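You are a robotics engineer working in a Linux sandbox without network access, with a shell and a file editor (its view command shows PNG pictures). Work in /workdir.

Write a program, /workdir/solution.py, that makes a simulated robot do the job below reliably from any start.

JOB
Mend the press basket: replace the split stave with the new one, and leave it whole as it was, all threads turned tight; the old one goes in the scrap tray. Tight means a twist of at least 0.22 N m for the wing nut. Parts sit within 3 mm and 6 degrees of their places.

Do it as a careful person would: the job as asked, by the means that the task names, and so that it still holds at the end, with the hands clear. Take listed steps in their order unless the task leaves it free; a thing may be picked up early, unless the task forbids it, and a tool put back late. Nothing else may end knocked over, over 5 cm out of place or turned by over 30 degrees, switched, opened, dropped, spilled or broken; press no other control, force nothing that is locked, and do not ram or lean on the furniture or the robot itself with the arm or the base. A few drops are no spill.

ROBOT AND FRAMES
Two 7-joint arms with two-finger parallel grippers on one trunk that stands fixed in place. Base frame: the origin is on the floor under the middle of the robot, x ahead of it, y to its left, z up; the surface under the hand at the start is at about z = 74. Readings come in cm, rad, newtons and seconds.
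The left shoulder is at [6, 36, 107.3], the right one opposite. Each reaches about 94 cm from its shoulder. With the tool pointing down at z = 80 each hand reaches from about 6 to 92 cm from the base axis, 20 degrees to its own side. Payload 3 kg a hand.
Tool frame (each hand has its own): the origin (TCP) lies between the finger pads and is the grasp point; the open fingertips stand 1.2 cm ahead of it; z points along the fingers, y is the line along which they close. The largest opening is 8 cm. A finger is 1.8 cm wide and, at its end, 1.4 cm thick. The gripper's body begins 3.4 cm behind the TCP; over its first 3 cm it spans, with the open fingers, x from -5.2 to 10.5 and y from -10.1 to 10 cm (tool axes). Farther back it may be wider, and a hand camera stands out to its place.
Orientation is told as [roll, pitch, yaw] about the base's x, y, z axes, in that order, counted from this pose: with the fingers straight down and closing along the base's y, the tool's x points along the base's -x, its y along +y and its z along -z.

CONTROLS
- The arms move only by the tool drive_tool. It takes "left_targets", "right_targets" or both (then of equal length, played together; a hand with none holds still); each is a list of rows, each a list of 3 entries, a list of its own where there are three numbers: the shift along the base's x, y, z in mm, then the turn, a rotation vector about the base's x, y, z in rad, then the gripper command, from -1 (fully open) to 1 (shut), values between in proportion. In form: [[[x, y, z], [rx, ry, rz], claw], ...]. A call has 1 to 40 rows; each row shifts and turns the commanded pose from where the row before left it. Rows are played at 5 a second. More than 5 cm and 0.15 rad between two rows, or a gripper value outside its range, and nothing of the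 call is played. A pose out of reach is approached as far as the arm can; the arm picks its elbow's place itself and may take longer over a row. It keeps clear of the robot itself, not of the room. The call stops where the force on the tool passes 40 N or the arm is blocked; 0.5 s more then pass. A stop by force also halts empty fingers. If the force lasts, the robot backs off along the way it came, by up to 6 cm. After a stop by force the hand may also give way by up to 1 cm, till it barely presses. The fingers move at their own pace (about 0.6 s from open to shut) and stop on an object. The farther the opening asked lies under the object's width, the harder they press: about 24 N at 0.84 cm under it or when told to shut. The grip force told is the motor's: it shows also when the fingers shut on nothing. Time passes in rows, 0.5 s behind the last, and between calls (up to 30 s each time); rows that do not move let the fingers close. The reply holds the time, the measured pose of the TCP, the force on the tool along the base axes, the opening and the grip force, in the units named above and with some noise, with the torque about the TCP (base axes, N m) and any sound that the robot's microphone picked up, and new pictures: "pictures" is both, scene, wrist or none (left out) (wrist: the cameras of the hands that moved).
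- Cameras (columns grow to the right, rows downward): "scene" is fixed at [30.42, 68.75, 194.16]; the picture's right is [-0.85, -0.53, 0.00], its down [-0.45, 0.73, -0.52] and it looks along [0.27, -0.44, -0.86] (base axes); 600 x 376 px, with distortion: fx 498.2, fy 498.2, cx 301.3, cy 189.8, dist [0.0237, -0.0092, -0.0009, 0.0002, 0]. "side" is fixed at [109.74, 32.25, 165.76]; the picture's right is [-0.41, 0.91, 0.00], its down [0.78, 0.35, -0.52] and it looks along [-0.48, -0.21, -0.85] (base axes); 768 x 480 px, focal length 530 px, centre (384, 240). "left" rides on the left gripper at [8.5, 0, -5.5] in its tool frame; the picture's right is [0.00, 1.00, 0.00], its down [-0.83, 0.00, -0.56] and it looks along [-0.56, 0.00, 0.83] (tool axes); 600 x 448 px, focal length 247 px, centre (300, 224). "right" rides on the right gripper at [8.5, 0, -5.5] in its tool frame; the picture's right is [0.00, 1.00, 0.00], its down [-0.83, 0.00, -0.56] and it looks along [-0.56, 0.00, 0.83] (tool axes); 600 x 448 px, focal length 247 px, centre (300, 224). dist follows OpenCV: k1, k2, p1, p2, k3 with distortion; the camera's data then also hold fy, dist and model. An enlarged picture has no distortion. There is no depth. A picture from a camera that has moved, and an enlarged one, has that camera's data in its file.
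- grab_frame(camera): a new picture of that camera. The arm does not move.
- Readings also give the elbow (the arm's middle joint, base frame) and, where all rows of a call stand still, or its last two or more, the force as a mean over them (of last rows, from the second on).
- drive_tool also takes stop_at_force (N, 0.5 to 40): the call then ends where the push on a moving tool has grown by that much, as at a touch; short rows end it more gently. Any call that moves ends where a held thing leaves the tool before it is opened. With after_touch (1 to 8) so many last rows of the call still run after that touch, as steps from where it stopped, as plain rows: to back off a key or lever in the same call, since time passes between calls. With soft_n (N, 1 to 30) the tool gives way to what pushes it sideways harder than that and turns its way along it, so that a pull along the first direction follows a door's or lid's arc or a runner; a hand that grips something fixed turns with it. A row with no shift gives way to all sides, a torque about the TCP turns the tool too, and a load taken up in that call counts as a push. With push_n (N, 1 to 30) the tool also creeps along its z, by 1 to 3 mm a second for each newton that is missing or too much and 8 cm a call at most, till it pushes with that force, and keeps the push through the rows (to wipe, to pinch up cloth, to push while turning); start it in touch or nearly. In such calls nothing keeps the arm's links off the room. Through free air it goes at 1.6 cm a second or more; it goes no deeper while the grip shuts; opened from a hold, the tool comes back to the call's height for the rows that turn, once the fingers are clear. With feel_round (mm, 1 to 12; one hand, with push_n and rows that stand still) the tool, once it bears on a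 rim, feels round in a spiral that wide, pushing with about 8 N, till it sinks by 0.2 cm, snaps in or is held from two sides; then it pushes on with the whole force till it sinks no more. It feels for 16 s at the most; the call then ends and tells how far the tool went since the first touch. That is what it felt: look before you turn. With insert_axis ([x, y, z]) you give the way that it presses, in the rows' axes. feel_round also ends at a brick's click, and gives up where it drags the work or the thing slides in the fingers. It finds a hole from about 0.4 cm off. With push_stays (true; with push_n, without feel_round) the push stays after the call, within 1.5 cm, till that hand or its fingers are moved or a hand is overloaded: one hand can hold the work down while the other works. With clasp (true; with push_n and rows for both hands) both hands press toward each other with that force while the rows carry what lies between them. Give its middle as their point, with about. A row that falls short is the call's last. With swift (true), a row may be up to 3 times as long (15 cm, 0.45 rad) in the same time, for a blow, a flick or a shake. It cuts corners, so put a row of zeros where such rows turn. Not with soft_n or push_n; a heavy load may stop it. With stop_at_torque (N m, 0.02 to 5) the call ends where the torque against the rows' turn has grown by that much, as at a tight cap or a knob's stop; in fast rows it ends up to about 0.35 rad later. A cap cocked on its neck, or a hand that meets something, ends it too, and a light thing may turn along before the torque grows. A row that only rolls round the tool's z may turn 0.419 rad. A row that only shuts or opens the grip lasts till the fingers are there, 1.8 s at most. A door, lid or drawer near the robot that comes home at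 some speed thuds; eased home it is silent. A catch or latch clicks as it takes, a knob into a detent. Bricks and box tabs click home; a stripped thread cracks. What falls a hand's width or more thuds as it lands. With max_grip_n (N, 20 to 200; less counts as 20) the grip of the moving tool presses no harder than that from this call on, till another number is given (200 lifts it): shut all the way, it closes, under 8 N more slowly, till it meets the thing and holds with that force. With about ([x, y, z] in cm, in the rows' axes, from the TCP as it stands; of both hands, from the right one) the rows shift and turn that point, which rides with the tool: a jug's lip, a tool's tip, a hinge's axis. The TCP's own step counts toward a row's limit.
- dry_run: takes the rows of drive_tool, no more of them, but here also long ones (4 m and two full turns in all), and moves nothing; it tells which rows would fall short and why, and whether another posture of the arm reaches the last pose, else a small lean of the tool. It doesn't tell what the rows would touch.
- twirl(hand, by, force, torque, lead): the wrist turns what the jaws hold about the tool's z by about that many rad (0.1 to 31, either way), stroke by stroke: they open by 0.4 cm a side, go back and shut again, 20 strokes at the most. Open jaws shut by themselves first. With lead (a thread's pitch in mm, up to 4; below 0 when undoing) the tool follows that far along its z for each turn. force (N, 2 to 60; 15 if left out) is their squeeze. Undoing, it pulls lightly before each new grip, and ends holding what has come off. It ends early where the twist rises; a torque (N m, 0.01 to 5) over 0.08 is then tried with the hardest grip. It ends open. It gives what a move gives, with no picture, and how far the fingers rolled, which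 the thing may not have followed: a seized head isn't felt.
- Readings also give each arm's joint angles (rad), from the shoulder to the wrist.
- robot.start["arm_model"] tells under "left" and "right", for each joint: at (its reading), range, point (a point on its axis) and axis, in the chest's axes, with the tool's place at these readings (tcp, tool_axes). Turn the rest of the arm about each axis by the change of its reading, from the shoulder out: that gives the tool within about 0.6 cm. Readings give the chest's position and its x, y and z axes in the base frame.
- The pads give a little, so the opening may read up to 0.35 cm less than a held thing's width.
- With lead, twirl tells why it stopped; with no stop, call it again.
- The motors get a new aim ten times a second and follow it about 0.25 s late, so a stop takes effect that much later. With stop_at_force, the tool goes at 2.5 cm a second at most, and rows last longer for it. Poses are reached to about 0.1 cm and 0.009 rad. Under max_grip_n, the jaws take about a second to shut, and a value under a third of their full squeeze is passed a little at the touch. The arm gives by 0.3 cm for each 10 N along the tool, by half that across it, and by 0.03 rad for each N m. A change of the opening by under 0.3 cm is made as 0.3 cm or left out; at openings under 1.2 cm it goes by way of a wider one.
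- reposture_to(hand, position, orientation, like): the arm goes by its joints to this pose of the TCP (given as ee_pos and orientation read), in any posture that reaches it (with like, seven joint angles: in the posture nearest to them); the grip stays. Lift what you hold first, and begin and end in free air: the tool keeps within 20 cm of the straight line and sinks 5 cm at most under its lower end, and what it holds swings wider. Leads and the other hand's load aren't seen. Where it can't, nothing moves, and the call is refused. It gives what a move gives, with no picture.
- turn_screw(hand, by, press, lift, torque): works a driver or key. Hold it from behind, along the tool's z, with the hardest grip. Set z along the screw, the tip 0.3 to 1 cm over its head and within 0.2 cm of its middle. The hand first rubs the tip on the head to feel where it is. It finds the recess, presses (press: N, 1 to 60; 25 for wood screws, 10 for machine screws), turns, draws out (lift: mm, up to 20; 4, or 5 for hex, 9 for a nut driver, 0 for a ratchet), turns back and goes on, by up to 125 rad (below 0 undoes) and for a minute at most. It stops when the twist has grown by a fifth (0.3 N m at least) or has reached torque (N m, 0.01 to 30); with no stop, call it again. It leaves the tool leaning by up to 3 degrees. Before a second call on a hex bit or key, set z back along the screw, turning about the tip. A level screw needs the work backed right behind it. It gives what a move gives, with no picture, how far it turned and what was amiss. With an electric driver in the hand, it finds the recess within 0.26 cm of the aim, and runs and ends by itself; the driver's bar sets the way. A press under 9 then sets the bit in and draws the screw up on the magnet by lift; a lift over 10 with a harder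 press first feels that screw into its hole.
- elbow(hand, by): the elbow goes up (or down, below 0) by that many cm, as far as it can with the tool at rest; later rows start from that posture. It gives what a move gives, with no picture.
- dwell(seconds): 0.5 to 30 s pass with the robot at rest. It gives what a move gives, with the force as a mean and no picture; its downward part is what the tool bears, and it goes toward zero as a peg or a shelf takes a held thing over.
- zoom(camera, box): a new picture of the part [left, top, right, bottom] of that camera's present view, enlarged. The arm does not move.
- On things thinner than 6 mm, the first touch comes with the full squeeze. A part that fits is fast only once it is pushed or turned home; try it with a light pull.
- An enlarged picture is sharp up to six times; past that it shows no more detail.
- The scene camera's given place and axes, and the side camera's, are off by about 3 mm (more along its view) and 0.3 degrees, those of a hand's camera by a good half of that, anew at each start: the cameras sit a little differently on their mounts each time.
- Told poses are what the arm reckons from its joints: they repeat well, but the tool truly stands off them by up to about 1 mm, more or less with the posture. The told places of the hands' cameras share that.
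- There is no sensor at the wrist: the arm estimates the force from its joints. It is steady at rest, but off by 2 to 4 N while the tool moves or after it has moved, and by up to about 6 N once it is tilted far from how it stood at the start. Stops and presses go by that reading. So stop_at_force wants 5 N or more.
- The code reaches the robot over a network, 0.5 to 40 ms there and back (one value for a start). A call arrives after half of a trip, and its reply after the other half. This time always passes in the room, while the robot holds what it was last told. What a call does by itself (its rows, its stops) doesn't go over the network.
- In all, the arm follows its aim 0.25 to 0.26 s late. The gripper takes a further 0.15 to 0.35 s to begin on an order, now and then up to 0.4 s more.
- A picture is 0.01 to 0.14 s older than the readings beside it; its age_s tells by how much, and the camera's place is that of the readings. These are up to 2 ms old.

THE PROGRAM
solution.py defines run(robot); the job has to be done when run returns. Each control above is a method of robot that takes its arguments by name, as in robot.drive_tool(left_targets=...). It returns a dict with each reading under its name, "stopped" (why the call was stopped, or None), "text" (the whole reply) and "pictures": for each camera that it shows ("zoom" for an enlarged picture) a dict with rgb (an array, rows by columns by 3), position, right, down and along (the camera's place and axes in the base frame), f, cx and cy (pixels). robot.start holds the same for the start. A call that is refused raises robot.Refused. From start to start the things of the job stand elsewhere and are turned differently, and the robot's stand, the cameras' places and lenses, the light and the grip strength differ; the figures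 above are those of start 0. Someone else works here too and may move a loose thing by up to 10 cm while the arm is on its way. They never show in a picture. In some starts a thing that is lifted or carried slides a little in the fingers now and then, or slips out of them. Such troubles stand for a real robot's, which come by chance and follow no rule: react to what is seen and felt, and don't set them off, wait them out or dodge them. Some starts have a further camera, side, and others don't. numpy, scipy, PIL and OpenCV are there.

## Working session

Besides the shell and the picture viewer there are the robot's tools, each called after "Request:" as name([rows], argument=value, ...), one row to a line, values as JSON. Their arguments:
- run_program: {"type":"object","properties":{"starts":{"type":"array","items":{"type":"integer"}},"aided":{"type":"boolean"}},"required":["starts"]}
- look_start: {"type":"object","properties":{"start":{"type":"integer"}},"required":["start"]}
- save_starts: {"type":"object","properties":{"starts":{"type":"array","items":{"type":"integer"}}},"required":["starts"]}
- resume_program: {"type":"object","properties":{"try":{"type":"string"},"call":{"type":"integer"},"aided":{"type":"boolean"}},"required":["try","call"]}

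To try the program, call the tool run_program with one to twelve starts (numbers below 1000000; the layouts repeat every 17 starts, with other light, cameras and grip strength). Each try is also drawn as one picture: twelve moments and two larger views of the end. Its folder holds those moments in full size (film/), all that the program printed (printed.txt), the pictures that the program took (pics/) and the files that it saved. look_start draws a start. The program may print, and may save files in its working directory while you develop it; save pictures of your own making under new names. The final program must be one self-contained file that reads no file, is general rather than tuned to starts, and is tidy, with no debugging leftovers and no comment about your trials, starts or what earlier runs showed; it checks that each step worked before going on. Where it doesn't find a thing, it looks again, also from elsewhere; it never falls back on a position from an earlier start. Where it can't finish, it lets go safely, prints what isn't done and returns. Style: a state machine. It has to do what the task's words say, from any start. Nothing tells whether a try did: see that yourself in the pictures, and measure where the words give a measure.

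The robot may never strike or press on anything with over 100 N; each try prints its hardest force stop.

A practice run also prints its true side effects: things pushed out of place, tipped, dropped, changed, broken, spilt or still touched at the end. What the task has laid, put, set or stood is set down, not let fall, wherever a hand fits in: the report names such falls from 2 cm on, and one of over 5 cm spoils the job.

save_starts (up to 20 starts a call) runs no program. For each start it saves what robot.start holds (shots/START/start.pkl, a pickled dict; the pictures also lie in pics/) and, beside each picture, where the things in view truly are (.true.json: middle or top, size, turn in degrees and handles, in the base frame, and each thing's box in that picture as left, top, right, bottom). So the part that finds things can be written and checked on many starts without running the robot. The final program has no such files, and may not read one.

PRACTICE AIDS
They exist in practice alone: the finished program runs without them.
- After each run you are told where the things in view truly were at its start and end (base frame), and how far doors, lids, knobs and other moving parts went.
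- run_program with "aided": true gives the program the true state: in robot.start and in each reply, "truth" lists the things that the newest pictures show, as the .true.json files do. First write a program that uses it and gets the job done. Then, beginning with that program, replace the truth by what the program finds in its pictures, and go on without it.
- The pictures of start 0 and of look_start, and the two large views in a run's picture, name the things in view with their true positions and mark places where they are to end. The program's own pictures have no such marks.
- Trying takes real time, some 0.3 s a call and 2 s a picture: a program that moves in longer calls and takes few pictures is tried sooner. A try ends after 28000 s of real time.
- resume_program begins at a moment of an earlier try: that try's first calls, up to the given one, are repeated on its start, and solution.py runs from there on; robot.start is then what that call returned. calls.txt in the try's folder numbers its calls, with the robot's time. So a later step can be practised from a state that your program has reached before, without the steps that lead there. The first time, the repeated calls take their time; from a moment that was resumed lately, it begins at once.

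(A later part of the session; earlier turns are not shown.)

```bash
cd /workdir && ls && wc -l src/* && cat src/50_arm.py
```

```text
dev
old
pics
runs
shots
solution.py
src
start0
  104 src/10_geometry.py
  122 src/20_shapes.py
  113 src/30_parts.py
  178 src/35_view.py
  177 src/40_fit.py
  283 src/50_arm.py
  342 src/60_bench.py
  214 src/65_handling.py
   52 src/70_scrap.py
  410 src/80_job.py
 1995 total
# --------------------------------------------------------------------------------------
# Arms
# --------------------------------------------------------------------------------------
PLAY_IN_HAND = (0.3, 0.15, 0.3, 0.05, 0.15, 0.05)  # along and about the tool's axes
PECKS = [(0, 0), (0.14, 0), (-0.14, 0), (0, 0.14), (0, -0.14), (0.28, 0), (-0.28, 0)]


class Trouble(Exception):
    """A step did not work out."""


class Link:
    """The robot, with its newest readings."""

    def __init__(self, robot):
        self.robot = robot
        self.readings = robot.start

    def call(self, control, **arguments):
        try:
            reply = getattr(self.robot, control)(**arguments)
        except self.robot.Refused as refusal:
            raise Trouble(f"{control} was refused: {refusal}") from refusal
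        if "left_ee_pos" in reply:
            self.readings = reply
        return reply


class Arm:
    """One hand with its camera. Moves are collected as rows and then played."""
    UPPER_ARM, FOREARM, WRIST_HEIGHT, WRIST_OFFSET = 32.7, 39.2, 20.7, 8.8
    CAMERA = Pose((8.5, 0, -5.5), np.array([[0, -0.827, -0.562], [1, 0, 0], [0, -0.562, 0.827]]))
    FOCAL, PICTURE = 247.0, np.array([600, 448])

    def __init__(self, link, side):
        self.link, self.side = link, side
        start = link.robot.start
        model = start["arm_model"][side]
        self.shoulder = np.array(start["chest position"]) + np.array(model["point"][1]) @ np.array(start["chest axes"])
        self.roll_middle = -np.mean(model["range"][6]) * np.sign(np.dot(model["axis"][6], model["tool_axes"][2]))
        self.home = {"position": self.read("ee_pos"), "orientation": self.read("orientation"), "like": self.read("joint angles")}
        self.goal = self.pose
        self.claw = -1.0
        self.rows = []
        self.load = None          # the part in the fingers
        self.hold = None          # its pose in the tool's frame
        self.grip = None          # the way it was taken, with the width that the jaws found
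        self.mount = np.zeros(6)  # how the camera sits, against its told place
        self.calibrated = False
        self.table_tone = np.zeros(3)

    # Readings and reach
    def read(self, name):
        return self.link.readings[f"{self.side}_{name}"]

    @property
    def pose(self):
        return Pose(self.read("ee_pos"), Rotation.from_euler("xyz", self.read("orientation")).as_matrix() @ TOOL_DOWN)

    @property
    def twist(self):
        return float(self.read("torque")[2])

    @property
    def width(self):
        return float(self.read("grip_width"))

    def heading(self, point):
        return bearing(point - self.shoulder)

    def wrist(self, pose):
        """Where the wrist would be at this pose, from the shoulder."""
        axis = pose.R[:, 2]
        span = pose.p - self.WRIST_HEIGHT * axis - self.shoulder
        return span - self.WRIST_OFFSET * unit(span - (span @ axis) * axis)

    def spare_reach(self, pose):
        """How many cm the arm has left when the tool is at this pose."""
        return self.UPPER_ARM + self.FOREARM - length(self.wrist(pose))

    def forearm(self, pose):
        """The forearm's direction in the tool's frame, with the elbow up."""
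        span = length(self.wrist(pose))
        along = unit(self.wrist(pose))
        cosine = min(1, (self.FOREARM ** 2 + span ** 2 - self.UPPER_ARM ** 2) / (2 * self.FOREARM * span))
        return (cosine * along - math.sqrt(1 - cosine ** 2) * unit(Z - along[2] * along)) @ pose.R

    def wrist_body(self, pose):
        """Points round which the wrist and the forearm's end are 6 cm thick."""
        wrist, forearm = self.shoulder + self.wrist(pose), pose.R @ self.forearm(pose)
        across = unit(np.cross(pose.R[:, 2], wrist - pose.p))
        return np.array([wrist + side * across - back * forearm for side in (-8, 0, 8) for back in (0, 10)])

    def wrist_turn(self, pose):
        """About how far the last joint would stand from the middle of its range, anticlockwise."""
        x, y, _ = self.forearm(pose)
        return wrap(-math.atan2(y, -x) - self.roll_middle)

    def ease(self, pose):
        """The least of the margins, in about cm, that the arm has at this pose."""
        turn_range = 3.0 - 0.37 / max(length(self.forearm(pose)[:2]), 0.1)  # less sure where the wrist is straight
        return min(self.spare_reach(pose) - 0.5, length(self.wrist(pose)) - 23,
                   8 * (turn_range - abs(self.wrist_turn(pose))), 20 * (1.15 - slant(pose)))

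    def facing(self, point, yaw, wrist_turn=0.0):
        """Fingers down at the point, with this yaw or its opposite, whichever suits the wrist."""
        poses = [Pose(point, pointing(yaw + half)) for half in (0, PI)]
        return min(poses, key=lambda pose: abs(self.wrist_turn(pose) - wrist_turn))

    def drawn_in(self, pose, spare=3.0):
        """The pose, brought nearer if it would leave the arm less reach than this."""
        for _ in range(4):
            pose = pose.shifted(min(0, self.spare_reach(pose) - spare) * flat(self.heading(pose.p)))
        return pose

    # Rows
    def step(self, shift=(0, 0, 0), rotation=(0, 0, 0), pace=4.0, turn_pace=0.14):
        shift, rotation = np.array(shift, float), np.array(rotation, float)
        count = max(1, math.ceil(max(length(shift) / pace, length(rotation) / turn_pace) - 1e-9))
        self.rows += [[(10 * shift / count).tolist(), (rotation / count).tolist(), self.claw]] * count
        self.goal = Pose(self.goal.p + shift, turn(rotation) @ self.goal.R)
        return self

    def roll(self, angle, turn_pace=0.4):
        """Turns about the tool's axis, anticlockwise as seen from the wrist."""
        return self.step(rotation=-angle * self.goal.R[:, 2], turn_pace=turn_pace)

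    def rest(self, rows=1):
        for _ in range(rows):
            self.step()
        return self

    def jaws(self, width):
        self.claw = float(np.clip(1 - width / 4, -1, 1))
        return self.rest()

    def move(self, pose, pace=4.0):
        """A line to the pose, as straight as the reach allows, turning the way round that the wrist allows."""
        start = self.goal
        swing = self.wrist_turn(pose) - self.wrist_turn(start) + wrap(self.heading(pose.p) - self.heading(start.p))
        x, y, z, w = Rotation.from_matrix(pose.R @ start.R.T).as_quat()
        swing += wrap(2 * math.atan2(z, w) - swing)
        lean = turn_vector(turn(-swing * Z) @ pose.R @ start.R.T)
        count = math.ceil(max(length(pose.p - start.p) / pace, math.hypot(swing, length(lean)) / 0.135) - 1e-4)
        spare = min(1.5, self.spare_reach(start), self.spare_reach(pose))
        for share in np.linspace(0, 1, count + 1)[1:]:
            R = turn(share * swing * Z) @ turn(share * lean) @ start.R
            between = self.drawn_in(Pose(start.p + share * (pose.p - start.p), R), spare)
            self.step(between.p - self.goal.p, turn_vector(R @ self.goal.R.T), 4.9, 0.149)
        return self

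    def play(self, **stops):
        """Plays the collected rows; tells whether one of the stops cut them short."""
        rows, self.rows = self.rows, []
        stopped, stretched = None, False
        while rows and not (stopped or stretched):
            reply = self.link.call("drive_tool", **{f"{self.side}_targets": rows[:40]}, **stops)
            stopped, stretched, rows = reply["stopped"], "out of reach" in reply["text"], rows[40:]
        miss = self.goal.inverse() * self.pose
        short = length(miss.p) > 1.0 or length(turn_vector(miss.R)) > 0.08
        if stopped or stretched or short:
            self.goal = self.pose
        slipped = "left the tool" in (stopped or "")
        if self.load and (slipped or self.width < self.grip.width - 0.7):
            raise Trouble(f"the {self.part_with(astray=True).name} slipped out of the fingers")
        if stopped and (slipped or not stops):
            raise Trouble(f"the {self.side} arm was {stopped}")
        if short and not stopped:
            raise Trouble(f"the {self.side} arm fell short of its pose")
        return bool(stopped)

    # Skills
    def unwind(self, height):
        """Goes up to the height and swings by its joints back into the posture that it began in."""
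        self.move(self.drawn_in(Pose(at_height(self.goal.p, height), self.goal.R))).rest().play()
        with suppress(Trouble):
            self.link.call("reposture_to", hand=self.side, **self.home)
        self.goal = self.pose

    def travel(self, pose, height, by=()):
        """Goes up to the height, across by way of the given poses, and down to the pose."""
        if self.spare_reach(pose) < 0:
            raise Trouble(f"a pose is out of the {self.side} arm's reach")
        first, _, third = self.read("joint angles")[:3]
        if max(abs(first), abs(third)) > 1.5:  # The shoulder is winding itself toward its ends.
            self.unwind(height + 14)
        if length((pose.p - self.goal.p)[:2]) > 2.5 or max(slant(pose), slant(self.goal)) > 0.2:
            for stop in (self.goal, *by, pose):
                raised = Pose(at_height(stop.p, max(stop.p[2], height)), stop.R)
                self.move(self.drawn_in(raised, 1.0 if stop in by else 0.1))
        self.move(pose).rest().play()
        self.goal = self.pose

    def look(self, point=None, span=None):
        """A view from the hand; enlarged, if asked, to about span cm round the point."""
        tool = self.pose
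        share = 1.0
        if span:
            seen = (tool * self.CAMERA).inverse()(point)
            share = float(np.clip(span * self.FOCAL / seen[2] / self.PICTURE[1], 1 / 6, 1))
        if share > 0.9:
            reply = self.link.call("grab_frame", camera=self.side)
        else:
            half = share * self.PICTURE / 2
            middle = np.clip(self.PICTURE / 2 + self.FOCAL * seen[:2] / seen[2], half, self.PICTURE - half)
            reply = self.link.call("zoom", camera=self.side, box=[round(v) for v in (*(middle - half), *(middle + half))])
        blockers = [finger_shape(self.width).placed(tool)]
        if self.load:
            blockers.append(self.load.shape.placed(tool * self.hold))
        return View(next(iter(reply["pictures"].values())), self.mount, self.table_tone, blockers)

    def pinch(self, pose, width, what, opening=None, grazing=False):
        """Comes down on the pose with open jaws, if grazing by feel for the table, and shuts them on this width."""
        up = rising(pose)
        self.jaws(opening or opening_for(width)).move(pose.shifted(up * ((self.goal.p - pose.p) @ up))).play()
        if self.move(pose.shifted(0.3 * grazing * up), pace=0.5).play(stop_at_force=9):
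            raise Trouble(f"the fingers met something on the way to the {what}")
        if grazing and self.step(-0.8 * Z, pace=0.1).play(stop_at_force=6):
            self.step(0.06 * Z)
        self.jaws(0).rest().play()
        if abs(self.width - width) > 0.45:
            raise Trouble(f"the fingers did not shut properly on the {what}")

    def carry(self, part, grip):
        self.load, self.hold, self.grip = part, self.pose.inverse() * part.pose, grip._replace(width=self.width)

    def part_with(self, astray=False):
        """Notes that the load is out of the fingers, and where it was last."""
        part, self.load = self.load, None
        part.pose, part.astray = self.pose * self.hold, astray
        return part

    def check_hold(self):
        """Measures how the load sits in the fingers; tells whether it could."""
        part, tool = self.load, self.pose
        view = self.look((tool * self.hold)(part.middle), part.span)
        view.blockers = view.blockers[:1]

        def refit(slide, reach):
            return fit_about(tool, [view], part.shape, tool.nudged(slide) * self.hold, PLAY_IN_HAND, reach)

        fit = refit(np.zeros(6), 0.5)
        if fit.support < 0.7:
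            slides = [(x, 0, z, 0, swing, 0) for x in (0, -0.5, 0.5) for z in (0, 0.6) for swing in (0, -0.2, 0.2)]
            fit = max([fit] + [refit(slide, 0.6) for slide in slides], key=merit)
        if merit(fit) < 0.35:
            return False
        self.hold = tool.inverse() * fit.pose
        return True

    def tool_for(self, pose):
        """The tool's pose that puts the load at this pose."""
        return pose * self.hold.inverse()

    def place_for(self, pose):
        """This pose for the load or, if that is awkward, the same turned by half a turn."""
        return max((pose, pose * HALF_TURN), key=lambda place: min(self.ease(self.tool_for(place)), 2))

    def lower(self, pose, force=6, beyond=0.7):
        """Lowers the load to the pose until it bears; gives how much higher than that it stopped."""
        goal = self.tool_for(pose)
        self.move(Pose(at_height(goal.p, self.goal.p[2]), goal.R)).play()
        touched = self.goal.p[2] > goal.p[2] + 1.2 and self.move(goal.shifted(0.8 * Z), 0.5).play(stop_at_force=force + 2)
        touched = touched or self.move(goal.shifted(-beyond * Z), 0.2).play(stop_at_force=force)
        return self.pose.p[2] - goal.p[2] if touched else -beyond

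    def insert(self, pose):
        """Lowers the load into a snug place, trying round it if it lands on the rim; tells whether it went in."""
        for x, y in PECKS:
            if abs(self.lower(pose.shifted(self.goal.R @ (x, y, 0)))) < 0.35:
                return True
            self.step(0.5 * Z).play()
        return False

    def release(self, rise=4.5):
        """Opens the jaws a little, unless they are shut on nothing, and draws them up."""
        if self.load:
            self.part_with()
        if self.width > 0.2:
            self.jaws(min(8.0, self.width + 1.6))
        self.rest().step(rise * rising(self.goal), pace=1.5).play()
```

```bash
cd /workdir && cat src/60_bench.py
```

```text
# --------------------------------------------------------------------------------------
# The bench: what is known to be where, and how to find it
# --------------------------------------------------------------------------------------
TOLD_LEVEL = 74.0
CLEAR = 16.5  # the TCP's height over the table at which the fingers pass over everything
ROUND_BASKET = 14.0  # the radius at which small things are carried round the basket, not over it
ON_TABLE = (1.0, 1.0, 0.08, 0.0, 0.0, 0.3)
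Room = namedtuple("Room", "grid to_edge to_clutter in_clutter")


class Part:
    def __init__(self, name, shape, grips=(), rests=(), falls=(), body=None):
        self.name, self.shape, self.body = name, shape, body
        self.grips, self.falls = grips, falls
        self.rests = [(cost, shape.resting(rotation)) for cost, rotation in rests]
        self.pose = None
        self.astray = False  # it is not known to stand upright at its pose
        self.misses = 0      # failed attempts in a row to pick it up
        low, high = shape.edges.point.min(0), shape.edges.point.max(0)
        self.middle = (low + high) / 2
        self.radius = float(np.linalg.norm(shape.edges.point[:, :2], axis=1).max())
        self.span = length(high - low) + 2.5
        self.tall = high[2] > 5

    @property
    def centre(self):
        return self.pose(self.middle)

    def solid(self):
        return (self.body or self.shape).placed(self.pose)


class Bench:
    def __init__(self, robot):
        link = Link(robot)
        self.arms = [Arm(link, "left"), Arm(link, "right")]
        self.arm = None
        self.level = TOLD_LEVEL
        self.basket = Part("basket", PAN)
        self.tray = Part("scrap tray", TRAY, body=TRAY_WALLS)
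        self.holder = Part("new stave", STAVE + HOLDER, body=HOLDER)
        self.hoop = Part("hoop", HOOP, HOOP_GRIPS, HOOP_RESTS, HOOP_FALLS)
        self.nuts = [Part("wing nut", NUT, NUT_GRIPS, NUT_RESTS, NUT_FALLS) for _ in RODS_AT]
        self.staves = [Part("stave", STAVE) for _ in SLOTS]
        self.old = Part("split stave", OLD_STAVE, STAVE_GRIPS, OLD_RESTS, STAVE_FALLS)
        self.new = Part("new stave", STAVE, STAVE_GRIPS, NEW_RESTS, STAVE_FALLS)
        self.mounted = {}  # the parts on the basket, with their poses in its frame
        self.first_survey = None
        self.room = None
        self.hoop_spot = None  # kept free until the hoop comes off
        self.taken_spots = []  # where a part could not be set down
        self.mount(self.hoop, HOOP_ON_BASKET)
        for rod, nut in enumerate(self.nuts):
            self.mount(nut, on_rod(rod, NUT_SEAT))
        for stave, slot in zip(self.staves, SLOTS):
            self.mount(stave, slot)

    def mount(self, part, pose):
        self.mounted[part] = pose
        self.basket.shape = self.basket_without()

    def unmount(self, part):
        del self.mounted[part]
        self.basket.shape = self.basket_without()

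    def basket_without(self, *left_out):
        return sum((part.shape.placed(pose) for part, pose in self.mounted.items() if part not in left_out), PAN)

    def things(self, but=None):
        """The parts that are on the table by themselves."""
        parts = (self.basket, self.tray, self.holder, self.hoop, *self.nuts, self.old, self.new)
        return [part for part in parts if part.pose and part not in self.mounted and part is not but]

    # Hands
    def take_hand(self, *points):
        """Puts the hand to work that reaches these points best."""
        def ease(arm):
            spare = min(arm.spare_reach(Pose(point, TOOL_DOWN)) for point in points)
            return min(spare, 4) + 0.5 * (arm is self.arm)
        return self.put_to_work(max(self.arms, key=ease))

    def put_to_work(self, arm):
        if arm is not self.arm:
            for other in self.arms:
                if other is not arm:
                    self.withdraw(other)
            self.arm = arm
        if not arm.calibrated:
            self.calibrate()
        return arm

    def withdraw(self, arm):
        heading = math.copysign(0.8, arm.shoulder[1])
        aside = at_height(arm.shoulder + 31 * flat(heading), self.level + 38)
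        arm.travel(Pose(aside, pointing(heading)), self.level + CLEAR + 8)

    def way_round(self, start, end):
        """Poses on a way that leaves and enters the basket radially, and passes it on the robot's side."""
        centre = at_height(self.basket.pose.p, 0)
        ends = [at_height(pose.p, 0) - centre for pose in (start, end)]
        first, last = (bearing(offset) % (2 * PI) for offset in ends)
        if abs(first - last) < 0.15:
            return []
        way = [offset * max(1, ROUND_BASKET / length(offset)) for offset in ends]
        if np.linalg.norm(np.linspace(*way, 30), axis=1).min() < ROUND_BASKET - 1:
            way[1:1] = [ROUND_BASKET * flat(a) for a in np.linspace(first, last, 2 + int(abs(first - last) / 0.6))]
        return [Pose(centre + point, end.R if i else start.R) for i, point in enumerate(way)]

    def go(self, pose):
        arm = self.arm
        height = self.level + CLEAR + 6 * math.sin(max(slant(pose), slant(arm.goal)))
        if arm.load and not arm.grip.usual:
            height += arm.load.span - 5
        arm.travel(pose, height, self.way_round(arm.goal, pose) if arm.load not in (None, self.hoop) else ())

    # Things that stand
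    def survey_views(self, ahead):
        """One view of the whole table from each hand."""
        views = {}
        for arm in sorted(self.arms, key=lambda arm: arm is not self.arm):
            vantage = Pose((ahead, math.copysign(24, arm.shoulder[1]), TOLD_LEVEL + 42), pointing(0, 0.1))
            arm.jaws(8).travel(vantage, self.level + CLEAR + 8)
            view = views[arm] = arm.look()
            tones, shown = view.spread(tone_of(view.image), level_grid((68, 10), 45, 1.0, self.level)[33:58])
            view.table_tone = arm.table_tone = np.median(tones[shown], 0)
        self.arm = None
        return [views[arm] for arm in self.arms]

    def pick_out(self, part, views, centre, radius, slack=ON_TABLE):
        """Looks for a standing part round centre in the views; tells whether it is there."""
        fit = fit_standing(views, part.shape, centre, radius, slack)
        if fit.support < 0.5:
            return False
        turned_round = part.pose and abs(wrap(fit.pose.yaw - part.pose.yaw)) > PI / 2
        part.pose = fit.pose * HALF_TURN if turned_round else fit.pose
        return True

    def search_standing(self, part):
        """Looks for the basket or the tray, which is not where it was, from above and from both sides."""
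        arm, last = self.arm, part.pose.p
        views = []
        for aside in (0, 14, -14):
            heading = arm.heading(last)
            above = last + aside * flat(heading + PI / 2) - 8 * flat(heading)
            self.go(arm.drawn_in(Pose(at_height(above, self.level + 34), pointing(heading))))
            views.append(arm.look())
            if self.pick_out(part, views[-2:], last, 18 + 8 * len(views)):
                return
        raise Trouble(f"the {part.name} is not to be seen")

    def sight(self, part, vantage):
        """Measures the basket or the tray from vantage(its pose), following it if it has moved; gives the view."""
        for _ in range(4):
            self.go(vantage(part.pose))
            view = self.arm.look(part.centre, part.span)
            fit = fit_shape([view], part.shape, part.pose, ON_TABLE, 0.8)
            if fit.support < 0.45:
                self.search_standing(part)
                continue
            change = part.pose.inverse() * fit.pose
            part.pose = fit_shape([view], part.shape, fit.pose, ON_TABLE, 0.3).pose
            if length(change.p) < 1.0 and abs(change.yaw) < 0.2:
                return view
        raise Trouble(f"the {part.name} could not be measured")

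    def overview(self, place):
        return self.arm.drawn_in(Pose(at_height(place.p, self.level + 21), pointing(self.arm.heading(place.p))))

    def turned_views(self, point, span):
        """Two more views of the point, with the hand turned to either side."""
        arm, views = self.arm, []
        for angle in np.array([-1.3, 2.3]) * (1 if arm.roll_middle < 0 else -1):
            arm.roll(angle).rest(2).play()
            views.append(arm.look(point, span))
        return views

    def feel_level(self):
        """Finds the table's level by a light touch on the hoop: a camera cannot tell how high it sits on the hand."""
        arm, basket = self.arm, self.basket
        tops = basket.pose([(0, side * STAVE_CIRCLE, HOOP_SEAT + HOOP_HEIGHT) for side in (1, -1)])
        top = min(tops, key=lambda point: length(point - arm.shoulder))
        touch = arm.facing(top + FINGER_TIP * Z, basket.pose.yaw)
        arm.jaws(0)
        self.go(touch.shifted(2 * Z))
        felt = arm.move(touch.shifted(-1.2 * Z), 0.2).play(stop_at_force=7)
        error = arm.pose.p[2] - touch.p[2]
        arm.step(3 * Z).jaws(8).play()
        return basket.pose.p[2] + (error if felt and abs(error) < 1 else 0)

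    def calibrate(self):
        """Finds how the camera sits on the working hand, from three views of the basket on the table's level."""
        arm, basket = self.arm, self.basket
        views = [self.sight(basket, self.overview)] + self.turned_views(basket.centre, basket.span)
        fit = fit_shape(views, basket.shape, basket.pose, (1.0, 1.0, 0.2, 0, 0, 0.1), 0.6,
                        mount_slack=(0.2, 0.2, 0.2, 0.004, 0.004, 0.004))
        if fit.support < 0.5:
            raise Trouble("the views of the basket do not agree")
        basket.pose = fit.pose
        if not any(other.calibrated for other in self.arms):
            level = self.feel_level()
            for part in self.things(but=basket):
                part.pose = part.pose.shifted((level - self.level) * Z)
            self.level = level
        lift = (self.level - fit.pose.p[2]) * Z
        basket.pose = fit.pose.shifted(lift)
        arm.mount, arm.calibrated = fit.mount + np.append(lift @ views[0].eye.R, np.zeros(3)), True

    def measure_on_basket(self, part, view, tries, slack, reach=0.5):
        """Fits a mounted part by itself, starting from poses in the basket's frame."""
        basket = self.basket.pose
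        others = [self.basket_without(part).placed(basket)]
        fit = best_fit([view], part.shape, [basket * pose for pose in tries], slack, reach, others)
        part.pose = fit.pose
        return fit._replace(pose=basket.inverse() * fit.pose)

    def measure_stave(self, stave, view):
        """How well the view shows a stave in its pocket, and how far its top leans from its place."""
        slot = self.mounted[stave]
        tries = [slot.nudged((0, 0, 0, lean, 0, 0)) for lean in (0, -0.11, 0.11)]
        fit = self.measure_on_basket(stave, view, tries, (0.03, 0.03, 0.03, 0.05, 0.02, 0.02))
        return fit.support, length(fit.pose(STAVE_LENGTH * Z) - slot(STAVE_LENGTH * Z))

    # Things that have fallen or have been moved
    def leads(self, part, views, centre, radius):
        """Poses round centre in which the views may show a loose part; the likeliest come first."""
        alike = [other.shape.placed(self.basket.pose * pose) for other, pose in self.mounted.items() if other.shape is part.shape]
        alike += [other.solid() for other in self.things(but=part) if other.shape is part.shape]
        for view in views:
            view.block(alike)
        levels = [(part.falls, at_height(centre, self.level), radius)]
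        if length((centre - self.basket.pose.p)[:2]) < radius + PAN_RADIUS:
            levels.append((part.falls[:2], self.basket.pose(NUT_SEAT * Z), PAN_RADIUS))
        fits = []
        for scan in (scan_colours, scan_edges):
            found = [lead for level in levels for lead in likely_poses(scan, views, part.shape, *level)]
            for _, pose in sorted(found, key=lambda lead: -lead[0])[:6]:
                fits.append(fit_about(Pose(pose(part.middle)), views, part.shape, pose, FREE, 1.0))
        return [fit.pose for fit in sorted(fits, key=merit, reverse=True)]

    def inspect(self, part, centre, radius, tries):
        """Looks at a spot from three sides; tells whether the loose part is there."""
        arm = self.take_hand(at_height(centre, self.level + 21))
        self.go(self.overview(Pose(centre)))
        span = part.span + 2 * radius
        views = [arm.look(centre, span)] + self.turned_views(centre, span)
        tries = tries + self.leads(part, views, centre, radius)[:8]
        fit = fit_any_way(views, part.shape, tries, [other.solid() for other in self.things(but=part)])
        sunk = self.level - fit.pose(part.shape.edges.point)[:, 2].min()
        if merit(fit) < 0.58 or sunk > 0.5:
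            return False
        part.pose = fit.pose.shifted(sunk * Z) if sunk > -0.3 else fit.pose
        return True

    def search_loose(self, part):
        """Finds a loose part, however it lies, by what has changed on the table since the start."""
        last = part.pose
        ahead, earlier = self.first_survey
        views = self.survey_views(ahead)
        for view, before in zip(views, earlier):
            view.compare_with(before)
        leads = self.leads(part, views, last.p, 45 if part.misses else 28)
        spots = []
        while leads and len(spots) < 3:
            centre = leads[0](part.middle)
            near = [pose for pose in leads if length((pose(part.middle) - centre)[:2]) < 5]
            leads = [pose for pose in leads if pose not in near]
            spots.append((centre, 5, near[:6]))
        straight_down = [last.shifted(-fall * Z) for fall in np.arange(0, last.p[2] - self.level + 1, 1.5)]
        spots.insert(1, (at_height(last(part.middle), self.level + 5), 12, straight_down))
        if not any(self.inspect(part, *spot) for spot in spots):
            raise Trouble(f"the {part.name} is not to be seen")
        if part.tall:  # A stave's foot is its lower end or, when it lies, the end it toppled over.
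            foot, top = (end[2] * 3 + length((end - last.p)[:2]) for end in part.pose([0 * Z, STAVE_LENGTH * Z]))
            part.pose = part.pose * END_OVER_END if top < foot else part.pose

    # Room on the table
    def map_table(self, views):
        """Notes how far each spot of the table is from its edge and from the things that are no part of the job."""
        grid = level_grid((62, 0), 85, 1.0, self.level)
        bare = cv2.blur(colour_from_above(views, grid, "table", np.max), (3, 3)) > 0.55
        labels, _ = ndimage.label(ndimage.binary_opening(bare, iterations=2))
        bare = labels == 1 + np.bincount(labels.ravel(), minlength=2)[1:].argmax()
        if not bare.any():
            raise Trouble("the table is not to be seen")
        top = cv2.fillConvexPoly(np.zeros(bare.shape, np.uint8), cv2.convexHull(cv2.findNonZero(np.uint8(bare))), 1) > 0
        for part in self.things():
            bare |= part.shape.distance(part.pose.inverse()(grid + 0.5 * Z)) < 3
        clutter = ndimage.binary_opening(top & ~bare, np.ones((3, 3)))
        self.room = Room(grid, *map(ndimage.distance_transform_edt, (top, ~clutter, clutter)))
        over_basket = Pose(self.basket.pose(HOOP_SEAT * Z), TOOL_DOWN)
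        arms = [arm for arm in self.arms if arm.spare_reach(over_basket) > 0] or self.arms
        self.hoop_spot = max((self.best_spot(self.hoop, [arm]) for arm in arms), key=lambda option: option[0])[1]

    def cells(self, points):
        """Where the points lie in the room's maps."""
        return tuple(np.clip(np.rint(points - self.room.grid[0, 0])[:, :2].astype(int), 0, len(self.room.grid) - 1).T)

    def best_spot(self, part, arms):
        """The spot near the basket, in reach of these arms, with most room for the part and the hand: (score, spot)."""
        grid, to_edge, to_clutter, _ = self.room

        def distance(point):
            return np.linalg.norm((grid - point)[..., :2], axis=2)

        radius = STAVE_LENGTH / 2 if part.tall else part.radius
        others = [(other.centre, other.radius, 12 if other.tall else 6) for other in self.things(but=part)]
        others += [(spot, 3, 6) for spot in self.taken_spots]
        if part is not self.hoop and self.hoop in self.mounted:
            others.append((self.hoop_spot.p, self.hoop.radius, 6))
        gaps = [(to_edge - radius, 9), (to_clutter - radius, 10)]
        gaps += [(distance(centre) - size - radius, wanted) for centre, size, wanted in others]
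        for arm in arms:
            gaps += [(distance(arm.shoulder) - 32, 8), (79 - distance(arm.shoulder), 8)]
        score = -distance(self.basket.pose.p) - 0.3 * distance(arms[0].pose.p)
        for gap, wanted in gaps:
            score -= np.where(gap < 2, np.inf, 150 * np.minimum(gap / wanted - 1, 0) ** 2)
        best = np.unravel_index(np.argmax(score), score.shape)
        return score[best], Pose(at_height(grid[best], self.level))

    def free_spot(self, part, for_both):
        for arms in (self.arms if for_both else [self.arm], [self.arm]):
            score, spot = self.best_spot(part, arms)
            if np.isfinite(score):
                return spot
        self.taken_spots.clear()
        raise Trouble(f"there is no room on the table for the {part.name}")

    def headroom(self, points):
        """How far the points are over the table and the clutter, which is taken to rise steeply from its outline."""
        return points[:, 2] - self.level - 2 * self.room.in_clutter[self.cells(points)]

    def clearance(self, arm, tool, opening, solids):
        """How far the hand at this pose stays from the table, the clutter and the solids."""
        hand = hand_shape(round(opening, 1)).placed(tool)
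        points, wrist = hand.edges.point, arm.wrist_body(tool)
        gaps = [self.headroom(points).min(), self.headroom(wrist).min() - 6]
        for solid in solids:
            if min(gaps) > 0 and np.linalg.norm(solid.edges.point - tool.p, axis=1).min() < 36:
                gaps += [solid.distance(points).min(), hand.distance(solid.edges.point).min(), solid.distance(wrist).min() - 6]
        return min(gaps)
```

```bash
cd /workdir && cat src/65_handling.py src/70_scrap.py
```

```text
# --------------------------------------------------------------------------------------
# Picking up and setting down, with the grip chosen to suit how a part lies
# --------------------------------------------------------------------------------------
def lowest_of_hand(tool, opening):
    return tool(hand_shape(round(opening, 1)).edges.point)[:, 2].min()


def ease_from_above(arm, tool):
    return min(arm.ease(tool), arm.ease(tool.shifted(CLEAR * Z)))


class Handler(Bench):
    def reachable(self, arm, tool, opening, solids, margin=0.08):
        """Whether the hand has room to come down to this pose and to leave it again."""
        return all(self.clearance(arm, tool.shifted(up * rising(tool)), opening, solids) > margin for up in (0, 2.5, 5, 9))

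    def grips_in_place(self, part):
        """The part's grips that come from above as it lies, drawn up as far as the table asks: (cost, grip)."""
        for rank, grip in enumerate(part.grips):
            tool, opening = part.pose * grip.tool, opening_for(grip.width)
            if slant(tool) > 0.9:
                continue
            least = max(0, self.level + 0.1 - lowest_of_hand(tool, opening))
            cost = slant(tool) ** 2 + 0.02 * min(rank, 16)
            if grip.usual and not least:
                yield cost, grip
            for lift in () if grip.usual else np.arange(least, 1.0, 0.35):
                in_part = part.pose.inverse() * tool.shifted(lift * Z)
                ends = [(rest_cost, rest * in_part) for rest_cost, rest in part.rests]
                onward = min([rest_cost + slant(end) ** 2 for rest_cost, end in ends
                              if slant(end) < 1.1 and lowest_of_hand(end, opening) > 0.08], default=20)
                yield cost + 3 + 1.5 * lift - least + onward, grip._replace(tool=in_part)

    def choose_grip(self, part, places):
        """The best (arm, grip) for the part as it lies, and if it can be, for bringing it to one of the places."""
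        options = []
        dice = np.random.default_rng(part.misses)
        for (cost, grip), arm in product(self.grips_in_place(part), self.arms):
            tool = part.pose * grip.tool
            ease = ease_from_above(arm, tool)
            if ease > 0:
                onward = max((arm.ease(place * grip.tool) for place in places), default=4)
                effort = 0.2 * (4 - min(ease, max(onward, 0), 4)) + 2 * (onward < 0) + 0.05 * abs(arm.wrist_turn(tool))
                options.append((cost + effort + 0.3 * (arm is not self.arm) + dice.random() * min(part.misses, 2), arm, grip))
        solids = [thing.solid() for thing in self.things()]
        for _, arm, grip in sorted(options, key=lambda option: option[0]):
            if self.reachable(arm, part.pose * grip.tool, opening_for(grip.width), solids):
                return arm, grip
        if part.astray:
            self.drag_clear(part)
        part.astray = True
        raise Trouble(f"no hand could get at the {part.name}")

    def pulls(self, part, solids):
        """The shifts over the table that run a part into nothing; those that bring it most into the open come first."""
        points = part.pose(part.shape.edges.point)

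        def gap(shift):
            return min(solid.distance(points + shift).min() for solid in solids)

        def openness(shift):
            cells = self.cells(points + shift)
            return min(gap(shift), self.room.to_clutter[cells].min(), self.room.to_edge[cells].min() - 3)

        pulls = [far * flat(k * PI / 12) for far in (4, 8) for k in range(24)]
        pulls = [pull for pull in pulls if min(gap(share * pull) for share in (0.2, 0.5, 1)) > min(gap(0), 0) - 0.15]
        return sorted((pull for pull in pulls if openness(pull) > 0), key=openness, reverse=True)

    def strokes(self, part, solids):
        """Ways (the fingertips' start, their shift) to draw a part along by its top or to push it from behind."""
        top = max((point for point in part.centre + np.arange(0, 5, 0.1)[:, None] * Z if part.solid().contains(point)),
                  key=lambda point: point[2], default=part.centre)
        pulls, pushes = self.pulls(part, solids), []
        for pull in pulls:
            back = ((part.centre - part.pose(part.shape.edges.point)) @ unit(pull)).max() + 2
            behind = at_height(part.centre - back * unit(pull), self.level + 0.7)
            if min(solid.distance(behind) for solid in solids) > 1.1:
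                pushes.append((behind, pull + unit(pull)))
        draws = [(top + 0.4 * Z, pull) for pull in pulls[:2]]
        return pushes[:4] + draws if (part.misses + part.tall) % 2 == 0 else draws + pushes[:4]

    def drag_clear(self, part):
        """Moves a part that no hand can grip into the open, with the tips of the shut fingers."""
        solids = [thing.solid() for thing in self.things(but=part)]
        turns = [pointing(k * PI / 6, pitch) for pitch in (0, 0.3, -0.3, 0.55, -0.55) for k in range(12)]
        arms = sorted(self.arms, key=lambda arm: length(part.centre - arm.shoulder))
        for (tip, shift), margin, R, arm in product(self.strokes(part, solids), (0.8, 0.08), turns, arms):
            tool = Pose(tip - FINGER_TIP * R[:, 2], R)
            if all(ease_from_above(arm, end) > 1 and self.reachable(arm, end, 0, solids, margin)
                   for end in (tool, tool.shifted(shift))):
                self.put_to_work(arm).jaws(0)
                self.go(tool.shifted(4 * Z))
                floor = tool.shifted((self.level + 0.3 - lowest_of_hand(tool, 0)) * Z)
                if arm.move(floor, 0.4).play(stop_at_force=6):
                    arm.step(-0.25 * Z).play()
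                arm.step(shift, pace=0.5).play(stop_at_force=10)
                part.pose = part.pose.shifted(at_height(arm.pose.p - tool.p, 0))
                return

    def approach(self, part, places):
        """Brings the hand that suits best over the part; gives the grip."""
        arm, grip = self.choose_grip(part, places)
        self.put_to_work(arm)
        tool = part.pose * grip.tool
        self.go(tool.shifted((3 + part.span / 5) * rising(tool)))
        return grip

    def still_there(self, part):
        """Measures a part that should stand upright under the hand; tells whether it does."""
        view = self.arm.look(part.centre, part.span)
        blockers = [other.solid() for other in self.things(but=part)]
        fit = fit_shape([view], part.shape, part.pose, (1.0, 1.0, 0.08, 0.02, 0.02, 0.3), 0.8, blockers)
        if merit(fit) < 0.55 or fit.pose.tilt > 0.12:
            return False
        part.pose = fit_shape([view], part.shape, fit.pose, (0.5, 0.5, 0.05, 0.01, 0.01, 0.2), 0.3, blockers).pose
        return True

    def take(self, part, grip):
        """Grips the part where it is and eases it up."""
        arm, tool, seat = self.arm, part.pose * grip.tool, self.mounted.get(part)
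        arm.pinch(tool, grip.width, part.name, grazing=lowest_of_hand(tool, opening_for(grip.width)) < self.level + 0.15)
        arm.carry(part, grip)
        if seat:
            self.unmount(part)
        if arm.step(2.6 * rising(tool), pace=0.4).play(stop_at_force=12):
            arm.move(tool, 0.4).play(stop_at_force=8)
            arm.part_with(astray=not seat)
            if seat:
                self.mount(part, seat)
            raise Trouble(f"the {part.name} sticks")

    def pick_up(self, part, places=()):
        """Picks up a loose part, wherever it has got to."""
        try:
            if not part.astray:
                grip = self.approach(part, places)
                part.astray = not self.still_there(part)
            if part.astray:
                self.search_loose(part)
                grip = self.approach(part, places)
            self.take(part, grip)
        except Trouble:
            part.misses += 1
            raise
        part.misses = 0
        self.arm.step(2 * Z, pace=2).rest().play()
        self.arm.check_hold()

    def choose_place(self, frame, rests, yaws):
        """The best pose in which the hand can set its load down at the frame's origin, or None."""
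        arm, options = self.arm, []
        for cost, rest in rests:
            for yaw in yaws:
                place = frame * upright((0, 0, 0), yaw) * rest
                tool = arm.tool_for(place).shifted(0.3 * Z)
                ease = ease_from_above(arm, tool)
                if ease > 0 and lowest_of_hand(tool, arm.width + 1.6) > frame.p[2]:
                    top_away = place.R[:, 2] @ flat(arm.heading(place.p))
                    swing = abs(arm.wrist_turn(tool) - arm.wrist_turn(arm.goal))
                    options.append((cost + slant(tool) ** 2 + 0.1 * (swing - min(ease, 8)) + 0.4 * top_away, place, tool))
        solids = [thing.solid() for thing in self.things(but=arm.load)]
        return next((place for _, place, tool in sorted(options, key=lambda option: option[0])
                     if self.reachable(arm, tool, arm.width + 1.6, solids)), None)

    def set_down(self, place):
        arm, part = self.arm, self.arm.load
        self.go(arm.tool_for(place).shifted(4 * Z))
        arm.check_hold()
        if abs(arm.lower(place)) > 0.6:
            raise Trouble(f"the {part.name} did not come down where it should")
        arm.release()
        if part.tall and place.R[2, 2] < -0.5:
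            part.pose = part.pose * END_OVER_END
        part.astray = part.pose.tilt > 0.6
        if not part.astray:
            part.pose = upright(at_height(part.pose.p, self.level), part.pose.yaw)

    def park(self, for_both=False):
        """Sets the load down, upright if the grip allows, on a free spot in reach of this arm or of both."""
        part = self.arm.load
        spot = self.free_spot(part, for_both)
        as_taken = (20, part.shape.resting(turn_vector(part.pose.R)))
        try:
            place = self.choose_place(spot, part.rests + [as_taken], np.arange(24) * STEP)
            if not place:
                raise Trouble(f"there is no way to set the {part.name} down")
            self.set_down(place)
        except Trouble:
            if self.holds(part):
                self.taken_spots.append(spot.p)
            raise

    def holds(self, part):
        return self.arm is not None and self.arm.load is part

    def put_aside(self, part):
        """Leaves the part on a free spot of the table."""
        if not self.holds(part):
            self.pick_up(part)
        self.park()

    def fetch(self, part, place):
        """Gets the part into a hand that holds it the usual way and can bring it to the place."""
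        places = [place, place * HALF_TURN]
        for _ in range(5):
            if not self.holds(part):
                self.pick_up(part, places)
            arm = self.arm
            if arm.grip.usual and arm.ease(arm.tool_for(arm.place_for(place))) > -0.4:
                return arm
            self.park(for_both=arm.ease(Pose(place.p, arm.facing(place.p, 0).R)) < 1)
        raise Trouble(f"the {part.name} could not be taken the right way")


# --------------------------------------------------------------------------------------
# Laying a stave down: its foot is stood on the tray, and it then tips over between the pads
# --------------------------------------------------------------------------------------
TIPPING = [(0.7, 0.7), (0.85, 0.7), (1.0, 0.6), (1.15, 0.5), (1.3, 0.4), (1.45, 0.3)]  # stave's lean, tool's pitch
CAMERA_SIDES = [(Pose(), 6.0), (HALF_TURN, 1.8)]  # the camera swings up or down, and the margin that this leaves
FINGER_TIPS = rectangle(0.9, 3.2, 0.0)


def tipping_path(hold, middle, yaw):
    """Tool poses that leave the held stave lying with its middle at this point, its top toward yaw."""
    if hold.R[0, 0] > 0:
        hold = hold * HALF_TURN
    lean_in_hand = math.atan2(-hold.R[0, 2], -hold.R[2, 2])
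    first = max(TIPPING[0][0], lean_in_hand)
    stages = [(first, first - lean_in_hand)] + [(a, b) for a, b in TIPPING if a > first and a - b > lean_in_hand]
    pivot = middle - (STAVE_LENGTH / 2 - 0.3) * flat(yaw)
    path = []
    for lean, pitch in stages:
        corners = (Pose(R=pointing(yaw, lean - lean_in_hand)) * hold)(STAVE_CORNERS)
        foot = corners[STAVE_CORNERS[:, 2] < 1]
        low = foot[foot[:, 2] < foot[:, 2].min() + 0.3].mean(0)
        path.append(Pose(pivot - at_height(low, corners[:, 2].min()), pointing(yaw, pitch)))
    return path


def plan_laying(bench, arm, hold):
    """The way of laying the stave in the tray that leaves the most margin: (margin, path, its end pose)."""
    tray, level = bench.tray.pose, bench.level
    to_tray = tray.inverse()
    posts = [(bench.basket.pose.p, PAN_RADIUS, ROD_TOP), (bench.new.centre, 3.0, 11.0)]
    hand = hand_shape(3.0).edges.point[::3]
    plans = []
    for (roll, cap), yaw in product(CAMERA_SIDES, tray.yaw + np.arange(24) * STEP):
        for x, y in product((0, -1.5, 1.5, -3, 3), repeat=2):
            middle = tray((x, y, TRAY_FLOOR))
            path = [pose * roll for pose in tipping_path(roll * hold, middle, yaw)]
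            lying = upright(middle, yaw) * OLD_STAVE.resting(PI / 2 * Y)
            standing = (path[0] * hold)(STAVE_CORNERS)
            footprint = np.vstack([standing[STAVE_CORNERS[:, 2] < 1], lying(STAVE_CORNERS), path[-1](FINGER_TIPS)])
            inside = (TRAY_HALF - 0.7 - abs(to_tray(footprint))[:, :2]).min()
            if inside < 0:
                continue
            body = np.vstack([pose(hand) for pose in (path[0], path[-1])])
            clear = min(np.maximum(np.linalg.norm((body - at)[:, :2], axis=1) - radius, body[:, 2] - level - height).min()
                        for at, radius, height in posts)
            ease = min(arm.ease(pose) for pose in (path[0], path[-1], path[0].shifted(12 * Z)))
            clutter = np.maximum(bench.room.to_clutter[bench.cells(body)], bench.headroom(body) / 2 - 2).min()
            margins = [2 * inside, clear - 1.5, max(clutter, 0.1), ease, cap]
            plans.append((min(margins) + 0.05 * np.minimum(margins, 6).sum(), path, lying))
    return max(plans, key=lambda plan: plan[0], default=(-1, None, None))
```

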